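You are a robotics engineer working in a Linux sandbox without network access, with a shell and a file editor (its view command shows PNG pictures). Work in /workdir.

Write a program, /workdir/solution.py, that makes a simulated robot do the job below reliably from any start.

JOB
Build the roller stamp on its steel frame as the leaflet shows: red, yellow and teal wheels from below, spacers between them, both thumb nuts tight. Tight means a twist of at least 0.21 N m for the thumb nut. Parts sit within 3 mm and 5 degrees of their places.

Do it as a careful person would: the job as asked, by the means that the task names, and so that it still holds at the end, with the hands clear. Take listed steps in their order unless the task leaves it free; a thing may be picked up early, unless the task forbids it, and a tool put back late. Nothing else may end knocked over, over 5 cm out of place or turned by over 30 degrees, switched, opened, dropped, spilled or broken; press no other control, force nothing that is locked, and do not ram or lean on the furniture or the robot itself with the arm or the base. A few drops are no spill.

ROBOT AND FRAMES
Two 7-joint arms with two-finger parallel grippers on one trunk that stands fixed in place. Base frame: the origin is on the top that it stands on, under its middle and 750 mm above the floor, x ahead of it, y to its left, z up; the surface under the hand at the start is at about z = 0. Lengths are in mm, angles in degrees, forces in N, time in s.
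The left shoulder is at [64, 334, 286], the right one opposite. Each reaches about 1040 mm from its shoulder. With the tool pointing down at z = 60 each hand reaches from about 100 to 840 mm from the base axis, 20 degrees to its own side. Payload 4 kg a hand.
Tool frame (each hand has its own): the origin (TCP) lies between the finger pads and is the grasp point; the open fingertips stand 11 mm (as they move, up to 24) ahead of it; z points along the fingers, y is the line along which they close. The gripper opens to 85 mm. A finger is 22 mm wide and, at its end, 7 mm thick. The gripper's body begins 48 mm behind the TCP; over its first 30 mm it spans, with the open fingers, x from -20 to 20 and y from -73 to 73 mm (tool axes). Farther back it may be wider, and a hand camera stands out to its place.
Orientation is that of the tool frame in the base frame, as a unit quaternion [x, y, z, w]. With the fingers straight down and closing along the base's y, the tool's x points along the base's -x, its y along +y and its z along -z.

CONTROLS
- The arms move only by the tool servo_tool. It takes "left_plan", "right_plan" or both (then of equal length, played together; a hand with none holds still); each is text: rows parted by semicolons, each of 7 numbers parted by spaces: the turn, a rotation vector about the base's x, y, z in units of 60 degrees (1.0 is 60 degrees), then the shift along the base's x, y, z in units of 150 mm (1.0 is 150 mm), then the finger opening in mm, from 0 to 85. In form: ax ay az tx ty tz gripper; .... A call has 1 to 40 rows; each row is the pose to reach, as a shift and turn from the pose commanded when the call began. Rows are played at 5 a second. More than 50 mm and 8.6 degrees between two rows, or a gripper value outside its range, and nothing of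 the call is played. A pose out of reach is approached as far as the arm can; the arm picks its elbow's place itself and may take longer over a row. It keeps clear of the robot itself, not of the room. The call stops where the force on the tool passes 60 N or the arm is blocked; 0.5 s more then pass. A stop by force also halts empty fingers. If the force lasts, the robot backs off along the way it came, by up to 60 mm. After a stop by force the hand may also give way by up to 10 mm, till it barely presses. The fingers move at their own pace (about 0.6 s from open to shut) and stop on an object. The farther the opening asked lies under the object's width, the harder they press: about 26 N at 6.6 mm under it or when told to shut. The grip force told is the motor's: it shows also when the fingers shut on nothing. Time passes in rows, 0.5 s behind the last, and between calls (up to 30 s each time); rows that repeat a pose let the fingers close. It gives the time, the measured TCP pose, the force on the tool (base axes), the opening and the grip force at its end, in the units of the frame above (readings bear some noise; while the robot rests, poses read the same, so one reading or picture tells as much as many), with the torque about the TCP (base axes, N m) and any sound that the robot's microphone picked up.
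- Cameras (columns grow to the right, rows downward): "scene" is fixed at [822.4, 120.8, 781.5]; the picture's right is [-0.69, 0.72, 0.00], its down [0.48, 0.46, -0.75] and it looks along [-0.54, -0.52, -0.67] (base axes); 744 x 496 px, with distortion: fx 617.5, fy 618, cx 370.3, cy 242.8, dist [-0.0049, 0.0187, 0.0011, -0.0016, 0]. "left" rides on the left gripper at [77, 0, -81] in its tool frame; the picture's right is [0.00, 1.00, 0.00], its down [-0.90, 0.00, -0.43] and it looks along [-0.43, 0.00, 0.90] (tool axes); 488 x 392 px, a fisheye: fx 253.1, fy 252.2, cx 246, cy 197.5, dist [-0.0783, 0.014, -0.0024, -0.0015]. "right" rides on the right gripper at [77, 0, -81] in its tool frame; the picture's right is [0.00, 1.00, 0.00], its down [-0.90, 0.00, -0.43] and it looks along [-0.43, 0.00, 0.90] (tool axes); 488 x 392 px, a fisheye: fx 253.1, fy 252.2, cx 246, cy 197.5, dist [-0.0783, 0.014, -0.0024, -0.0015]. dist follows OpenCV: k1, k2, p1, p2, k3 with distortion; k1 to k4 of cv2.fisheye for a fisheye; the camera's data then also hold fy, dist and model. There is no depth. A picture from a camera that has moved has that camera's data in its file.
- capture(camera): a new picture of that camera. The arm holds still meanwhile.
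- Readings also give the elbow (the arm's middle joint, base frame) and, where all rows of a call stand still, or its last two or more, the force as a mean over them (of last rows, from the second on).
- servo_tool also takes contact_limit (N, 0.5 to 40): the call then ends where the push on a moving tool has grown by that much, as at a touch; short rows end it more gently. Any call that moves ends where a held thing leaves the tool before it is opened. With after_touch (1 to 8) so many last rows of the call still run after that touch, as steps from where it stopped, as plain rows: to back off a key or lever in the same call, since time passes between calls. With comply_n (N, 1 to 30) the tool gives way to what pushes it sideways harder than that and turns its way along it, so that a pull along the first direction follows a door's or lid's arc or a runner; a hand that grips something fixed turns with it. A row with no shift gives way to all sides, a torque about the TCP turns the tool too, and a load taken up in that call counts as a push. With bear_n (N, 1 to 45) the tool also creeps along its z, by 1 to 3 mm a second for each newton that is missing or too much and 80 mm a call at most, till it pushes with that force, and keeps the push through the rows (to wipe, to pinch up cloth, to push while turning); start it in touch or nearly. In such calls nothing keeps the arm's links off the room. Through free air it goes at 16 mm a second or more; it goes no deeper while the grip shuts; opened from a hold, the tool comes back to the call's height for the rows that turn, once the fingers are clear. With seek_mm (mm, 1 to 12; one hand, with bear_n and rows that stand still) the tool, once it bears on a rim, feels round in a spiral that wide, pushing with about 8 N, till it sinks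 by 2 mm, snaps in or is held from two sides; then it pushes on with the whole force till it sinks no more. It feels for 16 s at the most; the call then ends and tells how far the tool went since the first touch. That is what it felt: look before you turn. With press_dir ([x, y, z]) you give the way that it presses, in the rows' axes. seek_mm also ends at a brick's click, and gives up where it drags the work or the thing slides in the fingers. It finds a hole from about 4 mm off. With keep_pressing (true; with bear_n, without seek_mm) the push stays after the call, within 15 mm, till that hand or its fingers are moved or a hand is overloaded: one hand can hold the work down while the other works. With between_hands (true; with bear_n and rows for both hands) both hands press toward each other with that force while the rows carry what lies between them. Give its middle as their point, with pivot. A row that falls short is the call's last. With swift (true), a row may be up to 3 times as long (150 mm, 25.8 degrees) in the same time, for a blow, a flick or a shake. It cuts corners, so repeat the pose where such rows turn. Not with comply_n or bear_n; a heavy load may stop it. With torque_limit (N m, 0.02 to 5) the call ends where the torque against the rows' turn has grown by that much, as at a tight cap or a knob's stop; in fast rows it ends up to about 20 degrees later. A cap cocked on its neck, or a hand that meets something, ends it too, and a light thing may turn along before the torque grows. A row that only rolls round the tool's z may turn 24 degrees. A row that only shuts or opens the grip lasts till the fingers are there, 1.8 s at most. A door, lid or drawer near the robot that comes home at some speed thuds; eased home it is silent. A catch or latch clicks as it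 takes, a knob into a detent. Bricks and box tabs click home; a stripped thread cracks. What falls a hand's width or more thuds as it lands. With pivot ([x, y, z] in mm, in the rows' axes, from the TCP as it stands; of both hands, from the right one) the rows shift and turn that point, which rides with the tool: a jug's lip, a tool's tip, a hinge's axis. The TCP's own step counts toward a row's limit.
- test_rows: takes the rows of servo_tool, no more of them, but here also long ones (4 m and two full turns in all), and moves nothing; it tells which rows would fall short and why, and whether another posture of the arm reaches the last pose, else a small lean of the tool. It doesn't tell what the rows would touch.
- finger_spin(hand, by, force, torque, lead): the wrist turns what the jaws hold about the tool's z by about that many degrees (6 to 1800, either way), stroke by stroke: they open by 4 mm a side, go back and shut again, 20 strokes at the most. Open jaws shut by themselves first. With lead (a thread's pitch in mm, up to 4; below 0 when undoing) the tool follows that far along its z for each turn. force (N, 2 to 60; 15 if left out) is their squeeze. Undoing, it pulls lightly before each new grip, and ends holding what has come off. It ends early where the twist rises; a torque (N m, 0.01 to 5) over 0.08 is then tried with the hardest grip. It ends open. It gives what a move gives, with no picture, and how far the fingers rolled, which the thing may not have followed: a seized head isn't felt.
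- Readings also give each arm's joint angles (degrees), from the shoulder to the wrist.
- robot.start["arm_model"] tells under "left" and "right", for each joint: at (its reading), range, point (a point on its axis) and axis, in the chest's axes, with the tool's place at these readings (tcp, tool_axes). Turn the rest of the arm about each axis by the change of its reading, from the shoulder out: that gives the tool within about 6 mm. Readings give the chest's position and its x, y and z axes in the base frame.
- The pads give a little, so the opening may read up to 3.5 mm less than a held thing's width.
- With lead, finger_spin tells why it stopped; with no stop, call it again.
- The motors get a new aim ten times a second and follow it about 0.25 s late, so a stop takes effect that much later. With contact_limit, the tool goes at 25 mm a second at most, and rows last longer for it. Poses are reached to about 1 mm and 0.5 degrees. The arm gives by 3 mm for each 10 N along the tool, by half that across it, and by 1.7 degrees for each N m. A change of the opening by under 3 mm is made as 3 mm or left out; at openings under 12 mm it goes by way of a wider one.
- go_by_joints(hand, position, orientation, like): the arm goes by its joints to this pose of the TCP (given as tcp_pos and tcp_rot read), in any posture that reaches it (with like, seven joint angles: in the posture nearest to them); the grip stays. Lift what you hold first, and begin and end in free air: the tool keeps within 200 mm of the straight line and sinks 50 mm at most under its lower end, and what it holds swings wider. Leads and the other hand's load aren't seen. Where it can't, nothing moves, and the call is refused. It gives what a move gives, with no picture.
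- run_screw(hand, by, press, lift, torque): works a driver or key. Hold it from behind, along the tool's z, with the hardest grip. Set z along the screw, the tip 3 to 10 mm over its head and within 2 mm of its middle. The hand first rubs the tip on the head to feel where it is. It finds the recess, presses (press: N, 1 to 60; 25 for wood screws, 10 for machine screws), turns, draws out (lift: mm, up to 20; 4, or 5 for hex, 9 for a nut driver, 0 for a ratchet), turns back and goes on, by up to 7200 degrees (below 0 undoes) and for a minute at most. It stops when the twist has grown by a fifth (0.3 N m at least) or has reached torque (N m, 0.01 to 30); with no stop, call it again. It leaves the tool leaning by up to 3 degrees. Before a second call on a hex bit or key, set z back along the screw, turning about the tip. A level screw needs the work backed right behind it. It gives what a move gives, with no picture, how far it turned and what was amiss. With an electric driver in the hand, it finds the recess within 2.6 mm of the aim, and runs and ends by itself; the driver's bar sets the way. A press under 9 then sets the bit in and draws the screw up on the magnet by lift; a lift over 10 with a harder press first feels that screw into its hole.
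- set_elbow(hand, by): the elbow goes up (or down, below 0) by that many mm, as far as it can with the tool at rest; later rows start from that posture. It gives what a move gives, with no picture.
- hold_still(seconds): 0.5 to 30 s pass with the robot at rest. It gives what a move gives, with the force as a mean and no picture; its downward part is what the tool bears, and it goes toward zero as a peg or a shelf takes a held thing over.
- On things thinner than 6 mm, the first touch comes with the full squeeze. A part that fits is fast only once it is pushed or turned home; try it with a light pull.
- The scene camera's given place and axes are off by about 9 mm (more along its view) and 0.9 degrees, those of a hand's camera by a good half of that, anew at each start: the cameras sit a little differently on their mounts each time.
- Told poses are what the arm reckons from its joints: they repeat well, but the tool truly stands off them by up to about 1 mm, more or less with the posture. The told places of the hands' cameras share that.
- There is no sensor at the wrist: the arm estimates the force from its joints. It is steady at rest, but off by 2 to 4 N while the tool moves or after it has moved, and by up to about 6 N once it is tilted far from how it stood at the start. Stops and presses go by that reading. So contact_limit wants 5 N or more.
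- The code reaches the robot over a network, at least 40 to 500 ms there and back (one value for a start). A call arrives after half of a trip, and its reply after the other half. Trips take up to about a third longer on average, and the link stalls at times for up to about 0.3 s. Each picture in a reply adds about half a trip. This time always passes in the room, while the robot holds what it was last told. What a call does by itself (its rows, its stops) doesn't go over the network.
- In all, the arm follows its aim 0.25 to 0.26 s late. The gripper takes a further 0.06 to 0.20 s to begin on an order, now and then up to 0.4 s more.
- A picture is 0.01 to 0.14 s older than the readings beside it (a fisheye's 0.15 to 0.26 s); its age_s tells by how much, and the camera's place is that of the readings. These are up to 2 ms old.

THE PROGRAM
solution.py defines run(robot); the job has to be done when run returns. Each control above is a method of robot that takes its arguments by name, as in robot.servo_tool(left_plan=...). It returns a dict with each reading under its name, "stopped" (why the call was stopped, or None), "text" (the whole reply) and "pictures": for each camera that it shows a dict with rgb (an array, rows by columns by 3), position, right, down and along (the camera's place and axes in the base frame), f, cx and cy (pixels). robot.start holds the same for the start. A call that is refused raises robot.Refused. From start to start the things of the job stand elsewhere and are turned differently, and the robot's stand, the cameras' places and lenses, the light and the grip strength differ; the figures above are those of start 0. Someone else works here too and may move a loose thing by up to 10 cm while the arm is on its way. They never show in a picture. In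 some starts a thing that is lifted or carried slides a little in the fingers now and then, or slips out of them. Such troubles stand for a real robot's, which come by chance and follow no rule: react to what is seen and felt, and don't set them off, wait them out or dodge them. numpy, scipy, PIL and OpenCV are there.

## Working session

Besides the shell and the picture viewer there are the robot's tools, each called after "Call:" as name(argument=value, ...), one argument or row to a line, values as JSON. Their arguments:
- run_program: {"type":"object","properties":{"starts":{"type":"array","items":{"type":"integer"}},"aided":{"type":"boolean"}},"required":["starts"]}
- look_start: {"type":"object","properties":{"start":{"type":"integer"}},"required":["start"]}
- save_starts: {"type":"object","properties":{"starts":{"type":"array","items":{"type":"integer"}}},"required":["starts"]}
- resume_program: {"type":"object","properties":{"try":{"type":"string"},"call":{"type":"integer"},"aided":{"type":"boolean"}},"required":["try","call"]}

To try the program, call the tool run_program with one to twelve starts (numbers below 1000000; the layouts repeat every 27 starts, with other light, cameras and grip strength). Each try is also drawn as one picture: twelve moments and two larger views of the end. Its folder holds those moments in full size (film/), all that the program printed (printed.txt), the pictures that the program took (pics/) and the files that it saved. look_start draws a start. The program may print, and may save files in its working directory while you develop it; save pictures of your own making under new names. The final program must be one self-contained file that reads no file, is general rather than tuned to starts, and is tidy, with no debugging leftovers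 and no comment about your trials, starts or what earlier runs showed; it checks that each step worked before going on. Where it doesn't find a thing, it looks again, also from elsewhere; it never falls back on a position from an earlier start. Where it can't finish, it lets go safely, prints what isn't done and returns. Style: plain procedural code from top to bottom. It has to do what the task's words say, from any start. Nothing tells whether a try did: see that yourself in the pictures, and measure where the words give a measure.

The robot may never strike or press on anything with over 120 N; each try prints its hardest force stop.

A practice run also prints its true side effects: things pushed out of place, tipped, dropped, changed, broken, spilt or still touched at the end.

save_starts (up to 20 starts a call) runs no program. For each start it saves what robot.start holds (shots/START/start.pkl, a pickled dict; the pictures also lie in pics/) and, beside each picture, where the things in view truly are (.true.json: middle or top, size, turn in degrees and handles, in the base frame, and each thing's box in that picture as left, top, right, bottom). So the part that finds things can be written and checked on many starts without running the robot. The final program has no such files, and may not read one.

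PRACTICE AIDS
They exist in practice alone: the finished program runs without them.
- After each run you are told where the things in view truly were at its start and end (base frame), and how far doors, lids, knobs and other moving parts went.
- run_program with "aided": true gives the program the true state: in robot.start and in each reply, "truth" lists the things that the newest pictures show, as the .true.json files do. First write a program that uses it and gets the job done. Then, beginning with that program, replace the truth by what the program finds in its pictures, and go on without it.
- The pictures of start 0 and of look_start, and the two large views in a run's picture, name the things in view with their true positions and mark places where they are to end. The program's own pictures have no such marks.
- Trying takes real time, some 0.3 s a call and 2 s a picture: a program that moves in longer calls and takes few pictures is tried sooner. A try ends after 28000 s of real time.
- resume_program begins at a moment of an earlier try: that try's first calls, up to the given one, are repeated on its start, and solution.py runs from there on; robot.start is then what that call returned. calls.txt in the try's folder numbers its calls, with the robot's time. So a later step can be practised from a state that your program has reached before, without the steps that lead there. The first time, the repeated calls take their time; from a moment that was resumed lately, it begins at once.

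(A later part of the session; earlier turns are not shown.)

```bash
cd /workdir; cat dev/lg; cat dev/ev; cat dev/mk; ls runs | tail -14; dev/ev runs/056_start159 2>/dev/null | head -50; cat runs/056_start159/printed.txt | head -40
```

```text
#!/bin/bash
# dev/lg run [from] [to] : compact log
awk -v a=${2:-0} -v b=${3:-99999} '$1+0>=a && $1+0<=b' runs/$1/log.txt | grep -v "follow True [3-9]" | sed -e 's/ stopped in row \([0-9]*\) ([a-z]* hand): touch.*/ touch \1/; s/  */ /g; s/ dyaw 0.0//; s/ tilt 0\/0//; s/ tilt 0.0//; s/\[ /[/g; s/ Q \[[^]]*\]//; s/servo_tool //; s/contact_limit/cl/' | cut -c1-${4:-170}
#!/usr/bin/env python3
# dev/ev RUN... : one line of notable events per run
import sys,re,numpy as np
for run in sys.argv[1:]:
    out=[];cur=''
    for l in open('/workdir/runs/%s/log.txt'%run):
        w=l.split()
        if len(w)<3: continue
        n=w[0]
        if w[2]=='TAKE':
            cur=re.match(r'.*TAKE (.*) (left|right) cost (\S+)',l); c=float(cur.group(3)); cur=cur.group(1).split()[-1 if 'wheel' not in cur.group(1) else 0]+cur.group(2)[0].upper()
            if c>6: out.append('%s:%s cost%.1f'%(n,cur,c))
        elif w[2]=='DROP': out.append('%s:DROP%s'%(n,re.search(r' (\d) \[',l[12:]).group(1)))
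        elif w[2]=='tumbled' and w[3]!='None': out.append('%s:tumbled %s'%(n,re.search(r'tilt \S+ q \S+',l).group(0)))
        elif w[2]=='PUT': out.append('%s:put %s'%(n,cur))
        elif w[2]=='grip':
            a=re.findall(r'\[([^\]]*)\]',l); s,t=[np.array(x.split(),float) for x in a[:2]]
            e=np.array(a[2].split(),float) if len(a)>2 else np.zeros(3)
            if w[3]!='True': out.append('%s:LOST %s'%(n,cur))
            elif np.linalg.norm(s)>1.6 or np.linalg.norm(t)>2: out.append('%s:slid %s %.1f/%.1f/%.0f°'%(n,cur,s[0],s[2],t[1]))
            if np.linalg.norm(e)>3 and w[3]=='True': out.append('%s:GRIPERR %s'%(n,e))
        elif w[2]=='thread' and w[3]=='False': out.append('%s:NOTHREAD %s'%(n,cur))
        elif w[2]=='took' and w[3]=='False': out.append('%s:replan %s'%(n,cur))
        elif w[2] in('PUSH','SLIDE','NOTICED','UNREACHABLE'): out.append('%s:%s'%(n,w[2]))
        elif w[2]=='SURVEY' and ('missing []' not in l or n!='22'): out.append('%s:SURVEY %s'%(n,re.search(r'\[[^\]]*\]',l).group(0)))
        elif w[2]=='follow' and 'ERR' in l and w[3]=='True':
            e=np.array(re.search(r'ERR \[([^\]]*)\]',l).group(1).split(),float)
            if np.linalg.norm(e)>3.2 and 'frame' not in l or np.linalg.norm(e)>5: out.append('%s:ERR %s %s'%(n,w[5],e))
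        elif w[2]=='PRINT' and 'built' not in l: out.append('%s:!%s(%s)'%(n,' '.join(w[3:]).replace('Trying again: ','').replace('a part slipped out of the fingers','slip')[:70],cur))
        elif 'hardest' in l and 'hardest' not in ' '.join(out): out.append('%s:%s'%(n,l[l.index('hardest'):].strip()))
        elif w[2]=='END': out.append(' '.join(w[3:]))
        elif 'Traceback' in l: out.append('CRASH')
    l='; '.join(out); l=re.sub(r'; \d+:!slip\((\w+)\)',r'(\1)',l); l=re.sub(r'!Giving up, as (.*?)\. Not done[^;]*',r'GAVE UP \1',l).replace('is not to be seen where it was','unseen')
    out=[];seen={}
    for x in l.split('; '):
        k=re.sub(r'[\d. -]+','',x); seen[k]=seen.get(k,0)+1
        if 'DROP' in x or seen[k]<=2: out.append(x)
    l='; '.join(out); l=re.sub(r'\d+:DROP\d\(\w+\); (?=\d+:DROP|real)','.',l)
    print(run.split('start')[1],'|',l)
#!/bin/bash
cd /workdir; cat parts/*.py > solution.py
[ "$1" = final ] || cat dev/tail.py >> solution.py
[ "$1" = fast ] && echo "tighten_nuts = lambda *a: True" >> solution.py
[ "$1" = chaos ] && echo "tighten_nuts = lambda *a: True; _CHAOS = ${2:-{'*': 1.0, 'where': [0.4, 0.25, 0.2, 0.15]\}}" >> solution.py
python3 -m pyflakes solution.py 2>/dev/null | grep -v redefinition; python3 -c "import ast;ast.parse(open('/workdir/solution.py').read())"; cat parts/*.py | awk 'length>120{print "long line", NR, length}'
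055_start1094
055_start1106
056_start153
056_start154
056_start155
056_start156
056_start157
056_start158
056_start159
056_start160
056_start161
056_start162
056_start163
056_start164
The roller stamp is built and both thumb nuts are tight.
```

```bash
cd /workdir; cat parts/6_plan.py
```

```text
# ---------------------------------------------------------------- choosing grips and places

MILD = (0, 15, -15, 30, -30)        # leans of the hand
STRONG = (0, 10, -10, 20, -20, 30, -30, 40, 55, -35, -45)


def pinches(width, room, places, yaws=(0,), leans=STRONG, turn=(0, 0, 0), thin=False):
    """Grips on upright lines of a part turned so; a place gives the line and the height of the pads' lowest corner."""
    grips = []
    for rank, place in enumerate(places):
        for yaw, lean in grid(yaws, leans):
            side, beside = 1 if lean >= 0 else -1, 11 * (1 - abs(lean) / 80)
            if thin and abs(lean) > 10:     # the corner itself has to be near the line
                beside = 5 / np.tan(np.radians(2 * abs(lean)))
            corner = level(*place, yaw) @ pose_of((side * beside, 0, 0), (0, 180 + lean, 0))
            grips.append({'pose': inverse(pose_of(turn=turn)) @ corner @ pose_of((side * 11, 0, -finger_reach(width))),
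                          'width': width, 'opening': width + room, 'cost': 0.4 * rank + max(lean / 25, -lean / 15)})
    return grips


def ring_pinches(width, thickness, height):
    """Grips across a ring that lies flat or stands on its edge, and on the faces of one that stands."""
    return pinches(width, 18, [(0, 0, height)], thin=True) \
        + pinches(width, 18, [(0, 0, -8)], (90, 270), MILD, ON_ITS_SIDE) \
        + pinches(thickness, 18, [(0, 0, max(-6, width / 2 - 20))], (0, 180), MILD, ON_ITS_SIDE)


def also_shallow(grips):
    """These grips, and as a last resort each of them less deep."""
    return grips + [dict(grip, pose=grip['pose'] @ pose_of((0, 0, -3.5)), cost=grip['cost'] + 2.1) for grip in grips]


GRIPS = {
    **{colour + ' wheel': also_shallow(ring_pinches(52, 12, -4.5)) for colour in ('red', 'yellow', 'teal')},
    'spacer': also_shallow(ring_pinches(24, 9, -3)),
    'ink roller': pinches(28, 18, [(0, 0, 6.5)]) + pinches(28, 18, [(0, 0, -9)], (90,), MILD, ON_ITS_SIDE),
    'thumb nut': also_shallow(ring_pinches(29, 14, -5) + pinches(29, 18, [(0, 0, -5.5)], turn=UPSIDE_DOWN, thin=True)),
    'cheek plate': pinches(48, 20, [(0, 0, -10), (18, 0, -10), *[(x, 0, -1.7) for x in (0, 18, -18, 34, -34)]],
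                           (0, 180), MILD),
    'handle': pinches(28, 20, [(12, 0, 6.5)], (0, 180), MILD)
    + pinches(64, 12, [(0, 0, 11.5)], (90, 270), (55, -35, -45))
    + pinches(54, 14, [(10, 0, -2), (10, 0, 4)], (0, 180), MILD, ON_ITS_SIDE),
    'frame': pinches(8, 18, [(PIN, 0, 44), (PIN, 0, 54)], range(0, 360, 30), MILD),
}
HOLDS = pinches(26, 28, [(123, 0, 18)], leans=(65, 58))     # on the built-in handle, in the frame's axes
SLIDES = pinches(48, 20, [(0, 0, 54), (-12, 0, 54)], (0, 180), MILD)        # across the built-in cheek plate
PUSHES = pinches(0, 0, [(-18, y, z) for y in (0, 8, -8) for z in (1.5, 7)], range(0, 360, 90), (0, 20, -20, 40, -40))
WORKROOM = [box((37, 0, 45), (135, 58, 45))]        # what has to be free around the frame, in its axes


def room_at(tool, opening, solids):
    """The gap between a hand at this pose and the solids; below 0 also if it meets the table or a board."""
    points = carried(tool, hand_skin(int(opening)))
    low = points[points[:, 2] < RIG['overhead']]
    on_board = np.any([covers(board['pose'], low, 2) for board in BOARDS] + [np.zeros(len(low), bool)], 0)
    if np.any(low[:, 2] < 0.7 + BOARD_TOP * on_board):
        return -1.0
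    return clearance(low, solids)


def loaded(grip, part):
    """Points on a hand and on a part in this grip, in the tool's axes."""
    return np.concatenate([hand_skin(grip['width']), skin_at(part, inverse(grip['pose']))])


def ease_with(hand, grip, part, tool):
    """The arm's ease at this pose and with the part lifted from there; the fingers have to point down enough."""
    ease = ease_of(hand, tool) if tool[2, 2] < -0.45 else 0
    return min(ease, ease_of(hand, aloft(tool, loaded(grip, part)))) if ease > 0 else 0


def way_in(grip, part, pose):
    """The shift from which a hand gets at a nut under the stamp's overhangs and out again with it; or None."""
    tool, across = pose @ grip['pose'], unit(np.cross(UP, (pose @ grip['pose'])[:3, 1]))
    if part['kind'] != 'thumb nut' or not BUILT:
        return 0 * UP
    points = np.concatenate([carried(tool, hand_skin(grip['opening'])), skin_at(part, pose)])
    swept = (points[points[:, 2] < 60] + np.arange(10, 60, 12)[:, None, None] * UP).reshape(-1, 3)
    shifts = [0 * UP] + [length * across + 4 * UP for length in (10, -10, 18, -18, 26, -26)]
    return next((shift for shift in shifts if clearance(swept + shift, solids_of(*known('frame'))) > 3), None)


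def cost_to_pick(hand, grip, part, pose, ignored=()):
    """What speaks against taking a part that lies at this pose with this grip; infinite if it can't be done."""
    tool = pose @ grip['pose']
    ease, others = ease_with(hand, grip, part, tool), solids_of(*all_but(part, *ignored))
    if ease <= 0 or room_at(tool, grip['width'], others) < 2:
        return np.inf
    own = placed(form_of(part)['solids'], pose)
    room = min(room_at(tool, grip['opening'], others), room_at(raised(tool, 15), grip['opening'], others),
               4 * room_at(tool, grip['opening'], own))
    if room < 3 or way_in(grip, part, pose) is None:
        return np.inf
    unseen = hidden(skin_at(part, pose)[::4], carried(raised(tool, 25), CAMERA), others).mean()
    return strain_of(ease) + max(0, 1 - room / 14) + max(0, -tool[2, 0]) * 2 + 5 * unseen ** 2


def release_height(tool, width, part, most):
    """How far above its place a part has to be let go for the hand to stay clear, or None if that is too far."""
    others = solids_of(*all_but(part))
    for height in (0, 1, 2, 4, 6, 9, 12, 15):
        if height <= most and all(room_at(raised(tool, height + up), width + wider, others) > 2.2
                                  for up, wider in ((0, 10), (0, 0), (15, 10))):
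            return height
    return None


def cost_to_place(hand, grip, part, pose, most):
    """What speaks against setting a part at this pose with this grip, from so high above it at the most."""
    tool = pose @ grip['pose']
    ease = ease_with(hand, grip, part, tool)
    height = release_height(tool, grip['width'], part, most) if ease > 0 else None
    if height is None:
        return np.inf
    room = room_at(raised(tool, height + 6), grip['width'] + 10, solids_of(*all_but(part)))
    return strain_of(ease) + height / 20 + max(0, 1 - room / 8) + max(0, -tool[2, 0]) * 2


def cheapest(cost_of, pose, part):
    """The lowest cost among the poses in which a part looks as it does at this one, and that pose."""
    return min(((cost_of(pose @ twin), pose @ twin) for twin in form_of(part)['twins']), key=lambda pair: pair[0])


def ways_to_pick(part, pose, ignored=()):
    """Yields each hand and grip that can take a part at this pose, the simplest grips first."""
    for grip in sorted(GRIPS[part['kind']], key=lambda grip: grip['cost']):
        for hand in ('right', 'left'):
            cost, start = cheapest(lambda twin: cost_to_pick(hand, grip, part, twin, ignored), pose, part)
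            if cost < np.inf:
                yield {'hand': hand, 'grip': grip, 'start': start, 'cost': grip['cost'] + cost}


def best_move(part, picks, goal, most):
    """Of the ways to pick a part, the best that can also set it at the goal, or None."""
    best = {'cost': np.inf}
    for pick in picks:
        if pick['grip']['cost'] + 0.5 >= best['cost']:
            break
        if pick['cost'] < best['cost']:
            cost, end = cheapest(lambda twin: cost_to_place(pick['hand'], pick['grip'], part, twin, most), goal, part)
            best = min(best, dict(pick, goal=end, cost=pick['cost'] + cost), key=lambda move: move['cost'])
    return best if best['cost'] < np.inf else None


def workroom():
    return placed(WORKROOM, RIG['site']) if 'site' in RIG else []


def awkwardness(pose):
    """How far a place is off the middle of the bench or too close to the right arm's column."""
    return abs(pose[0, 3] - 270) / 6 + max(0, 290 - np.hypot(*(pose[:2, 3] - SHOULDERS['right'][:2]))) / 2


def free_spots(part, way):
    """Poses in which a part rests in this way on free, even ground: the best ones, then a choice of the others."""
    shape, spots = form_of(part), []
    solids = solids_of(*all_but(part)) + workroom() + FIXTURES
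    yaws = [0] if shape['round'] and abs(way['pose'][2, 2]) > 0.5 else range(0, 360, 30)
    for x, y, yaw in grid(np.arange(150, 370, 24), np.arange(-760, 40, 24), yaws):
        pose = level(x, y, 0, yaw) @ way['pose']
        skin = carried(pose, shape['skin'][::3])
        on_board = any(covers(board['pose'], skin, -5).all() for board in BOARDS)
        even = on_board or not any(covers(board['pose'], skin, 8).any() for board in BOARDS)
        if even and np.all(skin[:, :2] < BENCH[1] - (30, 40)):
            room = clearance(skin + on_board * BOARD_TOP * UP, solids)
            if room > 16:
                cost = apart(pose, part['pose']) / 8 - min(room, 50) + awkwardness(pose)
                spots.append((cost, raised(pose, on_board * BOARD_TOP)))
    spots = [pose for _, pose in sorted(spots, key=lambda spot: spot[0])]
    return spots[:70] + spots[70::len(spots) // 80 + 1]


def move_home(part, pose, seat):
    """The best move of a part from this pose onto its post, with a grip that is sure enough for that; or None."""
    picks = takewhile(lambda pick: pick['grip']['cost'] <= 2, ways_to_pick(part, pose))
    return best_move(part, picks, seat, 15)


def move_to_spot(part, picks, spots, count, onward=lambda spot: {'cost': 0}):
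    """The best of the first so many moves to one of the spots, together with the move onward from there; or None."""
    moves = []
    for spot in spots if picks else ():
        move = best_move(part, picks, spot, 1)
        after = move and onward(spot)
        if after:
            moves.append(dict(move, cost=move['cost'] + after['cost'] + 0.02 * len(moves)))
        if len(moves) == count:
            break
    return min(moves, key=lambda move: move['cost'], default=None)


def move_aside(part, picks, seat=None):
    """A move that stands a part where it gets to its seat, or lays it where it can be stood up, or into the open."""
    standing, *lying = (free_spots(part, way) for way in form_of(part)['rests'])

    def home_from(spot):
        return move_home(part, spot, seat) if seat is not None else {'cost': 0}

    def upright_from(spot):
        return move_to_spot(part, list(ways_to_pick(part, spot)), standing[:40], 10)

    moves = [move_to_spot(part, picks, standing, 16, home_from)]
    if lying and (moves[0] is None or moves[0]['cost'] > 5.5):
        moves.append(move_to_spot(part, picks, lying[0], 12, upright_from))
    for spots in (standing, *lying) if not any(moves) else ():
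        moves.append(move_to_spot(part, picks, [spot for spot in spots if apart(spot, part['pose']) > 60], 4))
    return min(filter(None, moves), key=lambda move: move['cost'], default=None)


def push_aside(part):
    """A hand and the poses between which its shut fingers slide a part farther into the open; or None."""
    skin, others = skin_at(part), solids_of(*all_but(part))
    walls, options = others + FIXTURES + solids_of(*BOARDS) * int(skin[:, 2].min() < 5), []
    gap = min(3, clearance(skin, walls) - 2)
    for length, angle in grid((35, 60, 100), np.arange(0, 360, 10)):
        swept = skin + np.linspace(0, length, 12)[:, None, None] * heading(angle)
        end = shifted(part['pose'], length * heading(angle))
        if clearance(swept.reshape(-1, 3), walls) > gap and np.all(end[:2, 3] < BENCH[1] - 35):
            room = np.minimum(distances(swept[-1], walls), 35).mean()
            options.append((length / 30 + awkwardness(end) / 4 - room, length, angle))
    for _, length, angle in sorted(options):
        line = level(*skin[:, :2].mean(0), 0, angle)
        x, y, z = carried(inverse(line), skin).T
        rear = x[np.abs(y) < 12].min()
        behind = line @ pose_of((rear, 0, max(0, z[(np.abs(y) < 12) & (x < rear + 14)].min())))
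        for push in sorted(PUSHES, key=lambda push: push['cost']):
            start = behind @ push['pose']
            path = [shifted(start, s * heading(angle)) for s in np.linspace(0, length + 10, 8)]
            free = all(room_at(raised(tool, up), 0, others) > 2 for up in (0, 25, 50) for tool in path)
            for hand in ('right', 'left') if free and room_at(start, 0, solids_of(part)) > 1 else ():
                if all(ease_of(hand, tool) > 0.1 for tool in (raised(start, 25), start, path[-1])):
                    return hand, start, path[-1]
    return None


def in_the_way(site):
    room = placed(WORKROOM, site)
    return [thing for thing in all_but(*known('frame'), *known('rails')) if clearance(skin_at(thing), room) < 0]


def workable(site):
    """Whether the frame would stand on the bare table and in easy reach of the right hand at this pose."""
    base = carried(site, grid(np.linspace(-72, 72, 9), (-24, 24), (0,)))
    on_table = site[0, 3] < BENCH[1, 0] - 50 and not any(covers(board['pose'], base, 9).any() for board in BOARDS)
    return on_table and ease_of('right', down(carried(site, (AXLE, 0, 30)), 180)) > 0.35


def choose_site():
    """Where to build: in reach of both hands, with few things to clear away."""
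    options = []
    for x, y, yaw in grid(np.arange(325, 366, 10), np.arange(-420, -279, 7), np.arange(60, 121, 10)):
        site = level(x, y, 0, yaw)
        if workable(site):
            blockers = sum(30 if thing['kind'] in GRIPS else 500 for thing in in_the_way(site))
            options.append((blockers + abs(x - 325) + abs(y + 340) / 2 + abs(yaw - 90) * 1.2, len(options), site))
    if not options:
        raise Trouble('there is no room to build')
    return min(options)[2]


def move_from(nut):
    """A move of the right hand that slides the stamp sideways from a nut which lies close to it; or None."""
    frame = known('frame')[0]
    side = np.sign(carried(inverse(frame['pose']), nut['pose'][:3, 3])[1])
    site = frame['pose'] @ pose_of((0, -35 * side, 0))
    if clearance(skin_at(nut), solids_of(frame)) > 25 or not workable(site) \
            or clearance(skin_at(frame, site), solids_of(*all_but(frame, nut))) < 5:
        return None
    picks = [{'hand': 'right', 'grip': grip, 'start': frame['pose'], 'goal': site,
              'cost': grip['cost'] + cost_to_pick('right', grip, frame, frame['pose'])} for grip in SLIDES]
    return min((pick for pick in picks if pick['cost'] < np.inf), key=lambda pick: pick['cost'], default=None)
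```

```bash
cd /workdir; dev/ev 056_start159 056_start154; dev/lg 056_start159 20 140 200 | head -150
```

```text
159 | 23:SURVEY []; 45:put frameL; 47:slid frameL 15.6/6.8/19°; 49:!the left arm fell short of its aim(frameL); 49:put frameL; 51:LOST frameL; 83:slid frameL 16.3/13.7/22°; 85:!the left arm fell short of its aim(frameL); 86:!the robot refused a move (row 1 steps farther than a row can; nothing (frameL); 87:!the robot refused a move (row 1 steps farther than a row can; nothing (frameL); 97:LOST frameL; 334:replan handleR; real 1813 cpu 85
154 | 23:SURVEY []; 42:put frameL; 250:replan handleR; 259:replan handleR; 342:slid nutR 2.2/0.0/-0°; 371:NOTHREAD nutR; 402:NOTHREAD nutR; 436:!the thumb nut does not go onto its post(nutR); 437:put nutR; 439:slid nutR -1.9/4.9/-2°; real 1843 cpu 78
 23 46 SURVEY missing [] [0.58, 0.52] [[2.0, 0.4, -1.2, 0.4, -0.3, 0.2], [6.8, -0.8, 2.9, 0.4, -0.3, -0.1]] [[1.0, 1.01, 1.07], [1.08, 1.0, 1.01]]
 23 46 slow survey 14
 23 46 slow work_at 14
 23 46 ==== WORK prepare_site ()
 23 46 SITE [325. -350. 0.] 90
 23 46 TAKE frame left cost 0.71 grip 0.60 w 8 pick [-74. 665. 83. -10. 57. 219.] place [-66. 664. 83. -7. 55. 207.] at [325. -350. 0.]
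 25 62 . go_by_joints right {'position': [250.0, -730.0, 260.0], 'orientation': [0.766044443118978, -0.6427876096865394, -4.690669376351366e-17, -3.9359389436709925e-17], 'like': [np.float64(-64.59228
 27 67 . go_by_joints left {'position': [400.0, 400.0, 250.0], 'orientation': [0.9961946980917455, -0.08715574274765814, -6.0999332417281e-17, -5.336750069161484e-18], 'like': [np.float64(-11.63363399
 33 80 follow True 1 frame [221.5 -377.3 -0. ] yaw 71.3 q 0.86 m 0.72 n 360 
 38 86 follow True 1 frame [221.6 -377.5 -0. ] yaw 71.5 q 0.81 m 0.68 n 350 
 45 96 took True 8.0 [-0.5 -1.3 0.5]
 45 96 PUT left [325. -350. 0.] 90
 47 97 firm 0.50 m 0.26 / 0.69
 47 97 grip True [15.6 0. 6.8] [0. 19.2 0. ] 
 49 99 . left {} [335.6, -393.9, 192.0] F [-1.4, 1.5, -3.9] w 8.0 left hand out of reach, approached as far as the arm can: row 2 (row 2: joint 4 at its end (1 is at the shoulder); short by 7.0 mm and
 49 101 PRINT Trying again: the left arm fell short of its aim
 49 101 PUT left [174. -256. 0.] 180
 51 107 firm 0.47 m 0.09 / 0.43
 51 107 grip False [0. 0. 0.] [0. 0. 0.] 
 57 118 follow True 2 frame [172.9 -259.2 -0. ] yaw -172.7 q 0.58 m 0.48 n 703 
 58 120 AROUND [336. -394. 192.]
 68 144 missing []
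 68 144 SITE [325. -350. 0.] 90
 68 144 TAKE frame left cost 3.84 grip 0.60 w 8 pick [-85. 557. 83. 19. 45. 105.] place [-64. 692. 83. -13. 67. 241.] at [325. -350. 0.]
 74 157 follow True 1 frame [173.5 -258.5 -0. ] yaw -172.0 q 0.78 m 0.66 n 265 
 77 160 follow True 1 frame [173.6 -258.5 -0. ] yaw -172.4 q 0.80 m 0.68 n 259 
 81 166 took True 8.0 [-0.1 -0.1 0. ]
 81 166 PUT left [325. -350. 0.] 90
 83 171 firm 1.50 m 0.11 / 0.68
 83 171 grip True [16.3 -0. 13.7] [0. 22. 0.] 
 85 172 . left {} [342.0, -394.0, 205.7] F [-0.6, 1.7, -3.0] w 8.0 left hand out of reach, approached as far as the arm can: row 2 (row 2: joint 4 at its end (1 is at the shoulder); short by 8.0 mm an
 85 174 PRINT Trying again: the left arm fell short of its aim
 85 174 PUT left [174. -328. 0.] -120
 86 174 . left {} [342.0, -396.0, 205.6] F [-0.6, 1.2, -3.2] w 8.0 left hand out of reach, approached as far as the arm can: row 1 (row 1: joint 4 at its end (1 is at the shoulder); short by 22.0 mm a
 86 176 PRINT Trying again: the robot refused a move (row 1 steps farther than a row can; nothing moved)
 86 176 PUT left [174. -328. 0.] -120
 87 176 . left {} [341.4, -398.5, 205.3] F [-0.6, 2.2, -3.4] w 8.0 left hand out of reach, approached as far as the arm can: row 1 (row 1: joint 4 at its end (1 is at the shoulder); short by 16.0 mm a
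 87 178 PRINT Trying again: the robot refused a move (row 1 steps farther than a row can; nothing moved)
 87 178 PUT left [174. -328. 0.] -120
 88 178 . left {} [342.4, -400.3, 204.1] F [-0.3, 1.5, -2.8] w 8.0 left hand out of reach, approached as far as the arm can: row 1 (row 1: joint 4 at its end (1 is at the shoulder); short by 17.0 mm a
 88 180 PRINT Trying again: the robot refused a move (row 1 steps farther than a row can; nothing moved)
 89 182 PUT left [174. -328. 0.] -120
 90 182 . left {} [341.8, -402.5, 206.2] F [-1.0, -0.3, -3.0] w 8.0 left hand out of reach, approached as far as the arm can: row 1 (row 1: joint 4 at its end (1 is at the shoulder); short by 19.0 mm 
 90 183 PRINT Trying again: the robot refused a move (row 1 steps farther than a row can; nothing moved)
 90 183 PUT left [174. -328. 0.] -120
 91 183 . left {} [341.2, -405.4, 206.0] F [-1.5, 1.1, -2.4] w 8.0 left hand out of reach, approached as far as the arm can: row 1 (row 1: joint 4 at its end (1 is at the shoulder); short by 16.0 mm a
 91 185 PRINT Trying again: the robot refused a move (row 1 steps farther than a row can; nothing moved)
 91 185 PUT left [174. -328. 0.] -120
 92 185 . left {} [341.8, -412.1, 206.0] F [-0.8, 1.5, -3.8] w 8.0 left hand out of reach, approached as far as the arm can: row 1 (row 1: joint 4 at its end (1 is at the shoulder); short by 21.0 mm a
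 92 187 PRINT Trying again: the robot refused a move (row 1 steps farther than a row can; nothing moved)
 92 187 PUT left [174. -328. 0.] -120
 93 187 . left {} [342.6, -418.2, 206.6] F [-0.6, 2.0, -4.1] w 8.0 left hand out of reach, approached as far as the arm can: row 1 (row 1: joint 4 at its end (1 is at the shoulder); short by 19.0 mm a
 93 189 PRINT Trying again: the robot refused a move (row 1 steps farther than a row can; nothing moved)
 94 190 PUT left [174. -328. 0.] -120
 95 190 . left {} [343.2, -421.0, 208.9] F [-0.3, 1.4, -3.2] w 8.0 left hand out of reach, approached as far as the arm can: row 1 (row 1: joint 4 at its end (1 is at the shoulder); short by 28.0 mm a
 95 192 PRINT Trying again: the left arm fell short of its aim
 95 192 PUT left [174. -256. 0.] 180
 97 197 firm 0.86 m 0.14 / 0.41
 97 197 grip False [0. 0. 0.] [0. 0. 0.] 
 99 199 . left {'cl': 14} [193.3, -259.2, 85.5] F [-0.8, 0.5, -2.1] w 8.0 touch 20
 103 208 PRINT Trying again: the left arm fell short of its aim
 104 209 AROUND [194. -259. 113.]
 112 222 missing []
 112 222 SITE [325. -350. 0.] 90
 112 222 TAKE frame left cost 2.72 grip 1.20 w 8 pick [-91. 494. 52. 52. 32. 80.] place [-58. 652. 52. -34. 53. 261.] at [325. -350. 0.]
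 117 232 follow True 1 frame [173.1 -254.4 -0. ] yaw 176.4 q 0.78 m 0.67 n 255 
 122 238 follow True 1 frame [173.4 -254.1 -0. ] yaw 176.6 q 0.79 m 0.68 n 256 
 129 249 took True 8.0 [-0.1 0.4 -0.7]
 129 249 PUT left [325. -350. 0.] 90
 131 253 firm 0.73 m 0.08 / 0.55
 131 253 grip True [21.2 -0. 9.9] [0. 21.8 0. ] 
 138 266 follow True 2 frame [329.2 -346.4 -0. ] yaw 87.5 q 0.78 m 0.65 n 513 
 138 266 SITE [325. -350. 0.] 90
 138 266 slow work_at 20
 138 266 ==== WORK add_part (('red wheel', -54.0, 11, 78),)
 138 266 TAKE red wheel right cost 0.81 grip 0.00 w 52 pick [-50. 324. 53. 0. 18. 145.] place [-15. 276. 50. -0. 10. 258.] at [327. -400. 11.]
```

```bash
cd /workdir; cat parts/2_shapes.py; grep -h -A12 "TAKE frame" runs/0[45]*/log.txt | grep -c "grip True"; for f in runs/04[3-5]*/log.txt runs/05[46]*/log.txt; do awk -v f=$f '/TAKE /{cur=$0} /grip (True|False)/{ if (cur ~ /TAKE frame/) print substr(f,6,14), substr(cur,index(cur,"frame")+6,75), "|", $4,$5,$6,$7,$8,$9,$10,$11,$12,$13,$14}' $f; done | sed 's/  */ /g' | cut -c1-150 | head -70
```

```text
# ---------------------------------------------------------------- the parts of the kit

AXLE, PIN, DOWEL, STUD = -54.0, -13.5, 26.0, 58.0     # places of the posts along the frame
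POST_TOPS = {AXLE: 78.0, PIN: 66.0, DOWEL: 27.5, STUD: 78.0}
BOARD_TOP, RAIL_TOP = 8.0, 17.0
ON_ITS_SIDE, UPSIDE_DOWN = (90, 0, 0), (180, 0, 0)
SPINS = [level(0, 0, 0, yaw) for yaw in range(0, 360, 15)]
GREYS, WOOD = (-80, 280), (15, 45, 0.18, 0.6)

# The leaflet's steps: the part, its middle along and above the frame, and the top of the post that it meets first.
STEPS = [('red wheel', AXLE, 11, 78), ('spacer', AXLE, 21.5, 78), ('yellow wheel', AXLE, 32, 78),
         ('spacer', AXLE, 42.5, 78), ('teal wheel', AXLE, 53, 78), ('ink roller', PIN, 31.5, 66),
         ('handle', (DOWEL + STUD) / 2, 32.25, 78), ('cheek plate', 0, 62.5, 78),
         ('thumb nut', STUD, 80, 78), ('thumb nut', AXLE, 80, 78)]
NUT_HOME = 72.3     # the middle of a nut that is screwed down
PITCH = 1.25        # of the nuts' thread
TWISTS = (0.36, 0.31, 0.27)     # N m to ask for on a nut: the next one whenever the fingers slip on it
KIT = ['red wheel', 'yellow wheel', 'teal wheel', 'blue wheel', 'ink roller', 'cheek plate', 'frame', 'handle',
       'thumb nut', 'thumb nut', 'spacer', 'spacer']


def circle_edge(x, z, radius, facing, rim=False):
    """Rows of point, tangent and the normals of the two faces that meet there."""
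    out = circle(1, count=int(max(20, 2.6 * radius)))
    face = np.tile(facing * UP, (len(out), 1))
    return np.stack([out * radius + (x, 0, z), np.cross(UP, out), face, out if rim else face], 1)


def box_edges(solid):
    edges, half, axes = [], solid['half'], np.eye(3)
    for k in np.flatnonzero(half >= 5):
        i, j = (k + 1) % 3, (k + 2) % 3
        for a, b, s in grid((-1, 1), (-1, 1), np.linspace(2 - half[k], half[k] - 2, int(min(half[k] / 1.5, 45)))):
            point = solid['pose'][:3, 3] + s * axes[k] + a * half[i] * axes[i] + b * half[j] * axes[j]
            edges.append([point, axes[k], a * axes[i], b * axes[j]])
    return np.array(edges)


def outline(half=None, circles=()):
    """A face's outline from above: complex points and the squares of their tangents."""
    points, tangents = [], []
    for x, radius in circles:
        out = np.exp(2j * np.pi * np.linspace(0, 1, int(8 * max(radius, 8)), endpoint=False))
        points.append(x + radius * out)
        tangents.append(-out ** 2)
    for along, across, way in ((*half, 1), (*half[::-1], 1j)) if half else ():
        points.append(way * (grid(np.arange(-along, along, 0.8), (-across, across)) @ [1, 1j]))
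        tangents.append(np.full(len(points[-1]), way ** 2))
    return np.concatenate(points), np.concatenate(tangents)


def rest(middle, face=None, lines=None, turns=(0,), turn=(0, 0, 0)):
    """A way to lie: heights of the origin and of a face with a clear outline, and the yaws with the same outline."""
    return {'pose': pose_of((0, 0, middle), turn), 'face': face, 'outline': lines, 'turns': turns}


def form(solids, circles=(), spots=np.zeros((0, 3)), colour=(0, 0, 0, 0), rests=(), twins=(np.eye(4),)):
    """Solids and edges of a part, spots with their range of hue and saturation, and the turns that keep its look."""
    skin = np.concatenate([skin_of(solid) for solid in solids])
    return {'solids': solids, 'spots': spots, 'colours': np.tile(colour, (len(spots), 1)), 'rests': rests,
            'edges': np.concatenate([box_edges(s) for s in solids if not s['round']] + list(circles)),
            'skin': skin, 'size': np.abs(skin).max(), 'twins': twins, 'round': len(twins) > 2, 'shade': (0, 99),
            'core': np.concatenate([skin_of(dict(s, half=s['half'] - 2.4)) for s in solids if s['half'][0] > 4])}


def ring_form(radius, half, marks, coloured, colour, hub=0.0):
    """A round part with circles marked on its faces, the last of which is a hub if it stands out."""
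    solids = [rod((0, 0, 0), radius, half - hub)] + [rod((0, 0, 0), marks[-1], half)] * bool(hub)
    circles = [circle_edge(0, s * half, r, s) for r in marks for s in (1, -1)]
    circles += [circle_edge(0, s * (half - hub), radius, s, True) for s in (1, -1)]
    spots = [circle(coloured, s * (half - hub)) for s in (1, -1)]
    rests = [rest(half, 2 * half, outline(circles=[(0, r) for r in (*marks, radius)]))]
    if half > radius:
        spots += [circle(radius, s * half / 2) for s in (1, -1)]
    rests.append(rest(radius, radius, outline((radius, half - hub)) if half > radius else None, turn=ON_ITS_SIDE))
    twins = SPINS + [pose_of(turn=UPSIDE_DOWN) @ spin for spin in SPINS]
    return form(solids, circles, np.concatenate(spots), colour, rests, twins)


def nut_form():
    """A thumb nut: its head, and under it the collar in which the thread begins."""
    circles = [circle_edge(0, *edge) for edge in ((7, 14.7, 1, True), (-2, 14.7, -1, True), (-7, 8, -1, True),
                                                  (7, 3.9, 1), (-7, 3.9, -1))]
    rests = [rest(7, 14, outline(circles=[(0, 3.9), (0, 14.7)])), rest(14.7, turn=ON_ITS_SIDE),
             rest(7, 9, outline(circles=[(0, 14.7)]), turn=UPSIDE_DOWN)]
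    return form([rod((0, 0, 2.5), 14.7, 4.5), rod((0, 0, -4.5), 8, 2.5)], circles,
                np.concatenate([circle(9.5, 7), circle(11.5, -2)]), (33, 70, 0.2, 1), rests, SPINS)


def frame_form():
    posts = [rod((x, 0, (top + 4) / 2), 3.85, (top - 6) / 2) for x, top in POST_TOPS.items()]
    circles = [circle_edge(x, z, r, 1) for x, top in POST_TOPS.items() for z, r in ((5, 3.9), (top, 2.9))]
    return form([box((0, 0, 2.5), (71.6, 23.5, 2.5))] + posts, circles, grid(np.linspace(-64, 64, 9), (-15, 15), (5,)),
                (*GREYS, 0, 0.22), [rest(0, 5, outline((71.6, 23.5)), (0, 180))])


def handle_form():
    grip = [rod((x, 0, 0), radius, half, (0, 90, 0))
            for x, radius, half in ((39, 8.4, 7), (52, 10.6, 6), (78, 12.7, 20), (103, 10.5, 6))]
    circles = [circle_edge(x, s * 27.25, 4.75, s) for x in (-16, 16) for s in (1, -1)]
    spots = [grid((-26, 0, 26), (-8, 8), (-27.25, 27.25)), grid((-20, 0, 20), (-14, 14), (-14, 14))]
    spots += [circle(12.7, x, 8)[:, ::-1] for x in (64, 74, 84, 94)]
    return form([box((0, 0, 0), (32, 14, 27.25))] + grip, circles, np.concatenate(spots), (12, 48, 0.17, 0.8),
                [rest(27.25, 54.5, outline((32, 14), [(-16, 4.75), (16, 4.75)]), (0, 180)),
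                 rest(14, 28, outline((32, 27.25)), (0, 180), ON_ITS_SIDE)], [np.eye(4), pose_of(turn=UPSIDE_DOWN)])


def plate_form():
    circles = [circle_edge(x, s * 3, 4.85, s) for x in (AXLE, PIN, STUD) for s in (1, -1)]
    return form([box((0, 0, 0), (72, 24, 3))], circles, grid((-66, -34, 4, 22, 40), (-12, 0, 12), (-3, 3)),
                (*GREYS, 0, 0.26), [rest(3, 6, outline((72, 24)), (0, 180))])


FORMS = {
    'frame': frame_form(),
    'red wheel': ring_form(26, 6, (4.2, 24.7), 8, (-18, 14, 0.25, 1)),
    'yellow wheel': ring_form(26, 6, (4.2, 24.7), 8, (37, 62, 0.3, 1)),
    'teal wheel': ring_form(26, 6, (4.2, 24.7), 8, (155, 200, 0.2, 1)),
    'blue wheel': ring_form(26, 6, (4.2, 24.7), 8, (208, 240, 0.22, 1)),
    'spacer': ring_form(12, 4.5, (4.1,), 8, (*GREYS, 0, 0.24)),
    'ink roller': ring_form(13.85, 26.5, (4.2, 8.3), 11.3, (230, 280, 0.25, 1), 1.0),
    'handle': handle_form(),
    'cheek plate': plate_form(),
    'thumb nut': nut_form(),
    'board': form([box((0, 0, 0), (105, 135, 4))]),
    'rails': form([box((x, 0, -7.5), (5, 38, 4.5)) for x in (-45, 45)]),
}
FORMS['spacer']['shade'], FORMS['cheek plate']['shade'] = (1.12, 99), (0, 0.8)      # against the brightness around


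def assembly_form(steps):
    """The form of the frame with the parts of these steps on it."""
    whole = frame_form()
    for kind, along, height, _ in steps:
        part, place = FORMS[kind], np.array([along, 0, height])
        whole['solids'] += placed(part['solids'], pose_of(place))
        whole['edges'] = np.concatenate([whole['edges'], part['edges'] + np.outer((1, 0, 0, 0), place)])
        for key, shift in (('skin', place), ('spots', place), ('colours', 0)):
            whole[key] = np.concatenate([whole[key], part[key] + shift])
        if kind == 'cheek plate':
            whole['rests'][0]['face'] = height + 3
    return whole


# ---------------------------------------------------------------- the robot and its table

SHOULDERS = {'left': np.array([60.0, 330.0, 286.0]), 'right': np.array([60.0, -330.0, 286.0])}
UPPER_ARM, FOREARM, WRIST = 420.8, 314.3, 309.4
CAMERA = (77, 0, -81)       # in the tool's axes
COLUMNS = [rod((60, y, 170), 47, 170) for y in (330, -330)] + [rod((0, 0, 30), 56, 30), rod((0, 0, 400), 45, 400)]
FIXTURES = COLUMNS + placed([box((0, 0, 0), (50, 260, 150))], pose_of((-85, -640, 109), (0, -29, 0)))   # the leaflet
RIGHT_ELBOW_ROOM = [rod((60, -335, 430), 56, 90)]       # where the left hand would meet the right upper arm
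BENCH = np.array([[20.0, -860.0], [425.0, 90.0]])       # the part of the table that both hands can look over


def finger_reach(opening):
    """How far the fingertips stand ahead of the TCP."""
    return np.sqrt(57.15 ** 2 - (opening / 2 - 6.2) ** 2) - 33.15


def gripper_solids(opening):
    tip, side = finger_reach(opening), opening / 2
    solids = [box((0, 0, -70), (21, 34, 22))]
    for s in (-1, 1):
        solids += [box((0, s * (side + 4), tip - 19), (11, 4, 19)), box((0, s * (side + 9), tip - 24), (9, 5, 12)),
                   box((0, s * (side + 13), tip - 36), (14, 7, 10)),
                   box((0, s * (side + 16), tip - 48), (19.5, 15, 9)),
                   box((0, s * (side / 4 + 38), -66), (19.5, 21, 26))]
    return solids


@lru_cache(None)
def hand_skin(opening):
    """Points all over the gripper, its camera and the wrist, in the tool's axes."""
    behind = [box((62, 0, -93), (36, 22, 22)), rod((0, 0, -125), 43, 35), rod((0, 0, -240), 48, 80)]
    return np.concatenate([skin_of(solid) for solid in gripper_solids(opening)] + [skin_of(s, 12) for s in behind])


63
043_start120/l left cost 1.84 grip 1.20 w 8 pick [-68. 605. 52. -38. 45. 266.] place [-5 | True [-0.1 0.1 0. ] [ 0. -0. 0.] 
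043_start121/l left cost 1.54 grip 1.20 w 8 pick [-74. 587. 52. -27. 26. 225.] place [-5 | True [ 2. -0. 2.6] [ 0. 2.7 -0. ] 
043_start122/l left cost 1.01 grip 0.60 w 8 pick [-69. 648. 83. -17. 65. 271.] place [-7 | True [3. 0. 0.2] [0. 3.1 0. ] 
043_start123/l left cost 2.03 grip 1.20 w 8 pick [-68. 624. 52. -36. 53. 272.] place [-5 | True [0.2 0.1 0. ] [ 0. -0. 0.] 
043_start124/l left cost 1.38 grip 0.60 w 8 pick [-74. 615. 83. -0. 45. 181.] place [-6 | True [-0.3 -0.1 0. ] [ 0. -0. 0.] 
043_start125/l right cost 4.25 grip 2.00 w 8 pick [-11. 264. 52. -8. 39. 178.] place [ | True [0. 0.2 0. ] [-0. 0. 0.] 
043_start126/l left cost 0.80 grip 0.60 w 8 pick [-75. 636. 83. -9. 50. 211.] place [-6 | True [ 0.1 -0.3 -0. ] [0. 0. 0.] 
043_start127/l left cost 0.76 grip 0.60 w 8 pick [-76. 626. 83. -3. 47. 189.] place [-6 | True [-0.1 0.1 -0. ] [ 0. 0. -0.] 
043_start128/l left cost 1.28 grip 0.60 w 8 pick [-78. 642. 83. -2. 49. 187.] place [-6 | True [ 0.4 -0.1 0. ] [ 0. 0. -0.] 
043_start129/l left cost 1.47 grip 0.60 w 8 pick [-75. 657. 83. -8. 54. 211.] place [-6 | True [ 3.4 -0.1 4.2] [-0. 4.8 -0. ] 
043_start130/l left cost 1.55 grip 0.60 w 8 pick [-76. 624. 83. -7. 47. 205.] place [-6 | True [ 0.3 -0.1 0. ] [ 0. -0. -0.] 
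043_start131/l left cost 0.80 grip 0.60 w 8 pick [-72. 640. 83. -11. 52. 220.] place [-6 | True [ 0. 0.1 -0. ] [-0. -0. -0.] 
044_start121/l left cost 1.54 grip 1.20 w 8 pick [-74. 587. 52. -27. 26. 226.] place [-5 | True [ 3.1 -0. 5.2] [-0. 4.7 0. ] 
044_start122/l left cost 1.01 grip 0.60 w 8 pick [-69. 648. 83. -17. 65. 271.] place [-7 | True [ 2.9 0. -0.3] [0. 3.2 0. ] 
044_start132/l left cost 0.71 grip 0.60 w 8 pick [-74. 665. 83. -10. 57. 219.] place [-6 | True [0.4 0.1 0. ] [ 0. -0. -0.] 
044_start133/l left cost 2.00 grip 1.20 w 8 pick [-66. 641. 52. -34. 63. 283.] place [-5 | True [-0. -0. -0.] [0. 0. 0.] 
044_start134/l right cost 4.02 grip 2.00 w 8 pick [ -7. 270. 52. -7. 40. 178.] place [ | True [-0. -0.1 0. ] [-0. 0. 0.] 
044_start135/l left cost 2.96 grip 1.20 w 8 pick [-69. 574. 52. -41. 39. 266.] place [-5 | True [-0.1 0. 5. ] [-0. 1.6 0. ] 
044_start136/l left cost 0.96 grip 0.60 w 8 pick [-78. 656. 83. -2. 52. 187.] place [-6 | True [ 0.2 -0.3 0. ] [0. 0. 0.] 
044_start137/l left cost 0.60 grip 0.60 w 8 pick [-76. 640. 83. -1. 49. 183.] place [-6 | True [5.4 0. 7.2] [-0. 8.1 -0. ] 
044_start138/l left cost 0.73 grip 0.60 w 8 pick [-77. 613. 83. 4. 45. 167.] place [-6 | True [ 0.2 -0.3 0. ] [-0. -0. -0.] 
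044_start139/l right cost 4.17 grip 2.00 w 8 pick [ -9. 266. 52. -4. 39. 179.] place [ | True [-0.1 -0. -0. ] [0. 0. 0.] 
044_start140/l left cost 1.74 grip 1.20 w 8 pick [-67. 655. 52. -34. 64. 279.] place [-5 | True [ 3. 0. 10.3] [-0. 7.9 0. ] 
044_start141/l left cost 1.63 grip 1.20 w 8 pick [-68. 636. 52. -35. 55. 272.] place [-5 | True [ 0.2 -0. 0. ] [-0. 0. 0.] 
045_start138/l left cost 0.73 grip 0.60 w 8 pick [-77. 613. 83. 4. 45. 166.] place [-6 | True [ 0.2 -0. 0. ] [-0. -0. -0.] 
045_start142/l left cost 3.95 grip 1.20 w 8 pick [-74. 558. 52. -34. 24. 235.] place [-5 | True [ 0.1 -0.1 0. ] [-0. -0. 0.] 
045_start143/l left cost 1.43 grip 1.20 w 8 pick [-68. 597. 52. -38. 41. 261.] place [-5 | True [ 0.3 -0.1 0. ] [ 0. -0. 0.] 
045_start144/l left cost 3.66 grip 1.20 w 8 pick [-73. 559. 52. -36. 25. 239.] place [-5 | True [0. 0.1 0. ] [ 0. -0. 0.] 
045_start145/l left cost 1.04 grip 0.60 w 8 pick [-75. 640. 83. -8. 51. 210.] place [-6 | True [ 1.6 -0.2 0. ] [-0. -0. 0.] 
045_start146/l left cost 1.65 grip 0.60 w 8 pick [-74. 598. 83. -14. 47. 232.] place [-6 | True [1.2 0.8 0. ] [-0. 0. 0.] 
045_start147/l left cost 1.77 grip 1.20 w 8 pick [-68. 605. 52. -38. 46. 266.] place [-5 | True [0.3 0. 0. ] [ 0. -0. 0.] 
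045_start148/l left cost 1.68 grip 0.60 w 8 pick [-77. 662. 83. -7. 54. 204.] place [-6 | True [ 0.1 -0.3 -0. ] [-0. 0. -0.] 
045_start149/l left cost 1.01 grip 0.60 w 8 pick [-69. 646. 83. -17. 64. 271.] place [-7 | True [-1.8 -0.3 -0. ] [-0. 0. 0.] 
045_start150/l left cost 1.99 grip 1.20 w 8 pick [-68. 623. 52. -36. 53. 272.] place [-5 | True [-0. -0.1 0. ] [-0. -0. 0.] 
045_start151/l left cost 0.77 grip 0.60 w 8 pick [-78. 624. 83. 11. 49. 141.] place [-6 | True [ 3.5 -0. 3.2] [-0. 1.7 -0. ] 
054_start1033/ left cost 3.88 grip 1.20 w 8 pick [-74. 558. 52. -34. 24. 235.] place [-5 | True [-0.1 0.2 0. ] [-0. 0. -0.] 
054_start1047/ left cost 1.52 grip 0.60 w 8 pick [-79. 660. 83. 2. 53. 173.] place [-6 | True [ 0.3 -0.3 -0. ] [-0. 0. -0.] 
054_start1078/ left cost 2.01 grip 1.20 w 8 pick [-66. 641. 52. -34. 63. 283.] place [-5 | True [ 0.2 -0. 0. ] [ 0. -0. 0.] 
054_start1081/ left cost 0.99 grip 0.60 w 8 pick [-78. 654. 83. -2. 52. 187.] place [-6 | True [-0.2 0.1 0. ] [ 0. 0. -0.] 
054_start1085/ left cost 1.68 grip 1.20 w 8 pick [-67. 655. 52. -33. 64. 279.] place [-5 | True [ 0.2 -0.2 0. ] [-0. -0. 0.] 
054_start1094/ left cost 0.99 grip 0.60 w 8 pick [-69. 648. 83. -17. 65. 271.] place [-7 | True [6.3 0. 1.6] [0. 5.5 0. ] 
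054_start1106/ right cost 4.07 grip 2.00 w 8 pick [ -7. 268. 52. -7. 40. 178.] place [ | True [-0.2 0.1 -0. ] [-0. -0. 0.] 
054_start1117/ left cost 1.05 grip 0.60 w 8 pick [-75. 640. 83. -8. 51. 210.] place [-6 | True [0.7 0. 0. ] [ 0. 0. -0.] 
054_start1118/ left cost 1.62 grip 0.60 w 8 pick [-74. 598. 83. -14. 47. 232.] place [-6 | True [0.3 0.1 0. ] [ 0. 0. -0.] 
054_start1143/ left cost 3.58 grip 1.20 w 8 pick [-73. 561. 52. -35. 25. 239.] place [-5 | True [-0. -0.4 0. ] [ 0. 0. -0.] 
054_start1153/ left cost 0.74 grip 0.60 w 8 pick [-76. 628. 83. -3. 47. 189.] place [-6 | True [ 0.3 -0.2 0. ] [ 0. 0. -0.] 
054_start152/l right cost 4.21 grip 2.00 w 8 pick [-11. 265. 52. -8. 39. 178.] place [ | True [-0.1 0. 0. ] [-0. 0. 0.] 
056_start153/l left cost 0.79 grip 0.60 w 8 pick [-75. 637. 83. -8. 50. 211.] place [-6 | True [-0.1 0.1 0. ] [-0. -0. -0.] 
056_start154/l left cost 0.76 grip 0.60 w 8 pick [-76. 627. 83. -3. 47. 189.] place [-6 | True [ 0. -0.2 0. ] [ 0. 0. -0.] 
056_start155/l left cost 1.29 grip 0.60 w 8 pick [-78. 642. 83. -2. 49. 187.] place [-6 | True [-0.4 0.2 0. ] [-0. 0. -0.] 
056_start156/l left cost 1.43 grip 0.60 w 8 pick [-75. 658. 83. -8. 54. 211.] place [-6 | True [5.4 0. 4.8] [0. 8.4 0. ] 
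056_start157/l left cost 1.61 grip 0.60 w 8 pick [-77. 623. 83. -7. 47. 205.] place [-6 | True [ 5.8 -0. 2.1] [ 0. 7.1 -0. ] 
056_start158/l left cost 0.64 grip 0.60 w 8 pick [-72. 637. 83. -11. 51. 220.] place [-6 | True [ 0.1 -0.1 -0. ] [ 0. -0. 0.] 
056_start159/l left cost 0.71 grip 0.60 w 8 pick [-74. 665. 83. -10. 57. 219.] place [-6 | True [15.6 0. 6.8] [ 0. 19.2 0. ] 
056_start159/l left cost 0.71 grip 0.60 w 8 pick [-74. 665. 83. -10. 57. 219.] place [-6 | False [0. 0. 0.] [0. 0. 0.] 
056_start159/l left cost 3.84 grip 0.60 w 8 pick [-85. 557. 83. 19. 45. 105.] place [-6 | True [16.3 -0. 13.7] [ 0. 22. 0.] 
056_start159/l left cost 3.84 grip 0.60 w 8 pick [-85. 557. 83. 19. 45. 105.] place [-6 | False [0. 0. 0.] [0. 0. 0.] 
056_start159/l left cost 2.72 grip 1.20 w 8 pick [-91. 494. 52. 52. 32. 80.] place [-5 | True [21.2 -0. 9.9] [ 0. 21.8 0. ] 
056_start160/l left cost 2.00 grip 1.20 w 8 pick [-66. 641. 52. -34. 63. 283.] place [-5 | True [-0.2 -0.1 0. ] [ 0. -0. 0.] 
056_start161/l right cost 4.04 grip 2.00 w 8 pick [ -7. 269. 52. -7. 40. 178.] place [ | True [-0. 0.1 -0. ] [-0. 0. 0.] 
056_start162/l left cost 3.06 grip 1.20 w 8 pick [-69. 574. 52. -41. 40. 266.] place [-5 | True [ 0.1 -0. 0. ] [-0. 0. 0.] 
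056_start163/l left cost 0.95 grip 0.60 w 8 pick [-78. 655. 83. -2. 52. 187.] place [-6 | True [ 0. -0. 0.] [ 0. -0. 0.] 
056_start164/l left cost 0.60 grip 0.60 w 8 pick [-76. 639. 83. -1. 49. 183.] place [-6 | True [ 0.1 -0.2 0. ] [-0. 0. -0.] 
```

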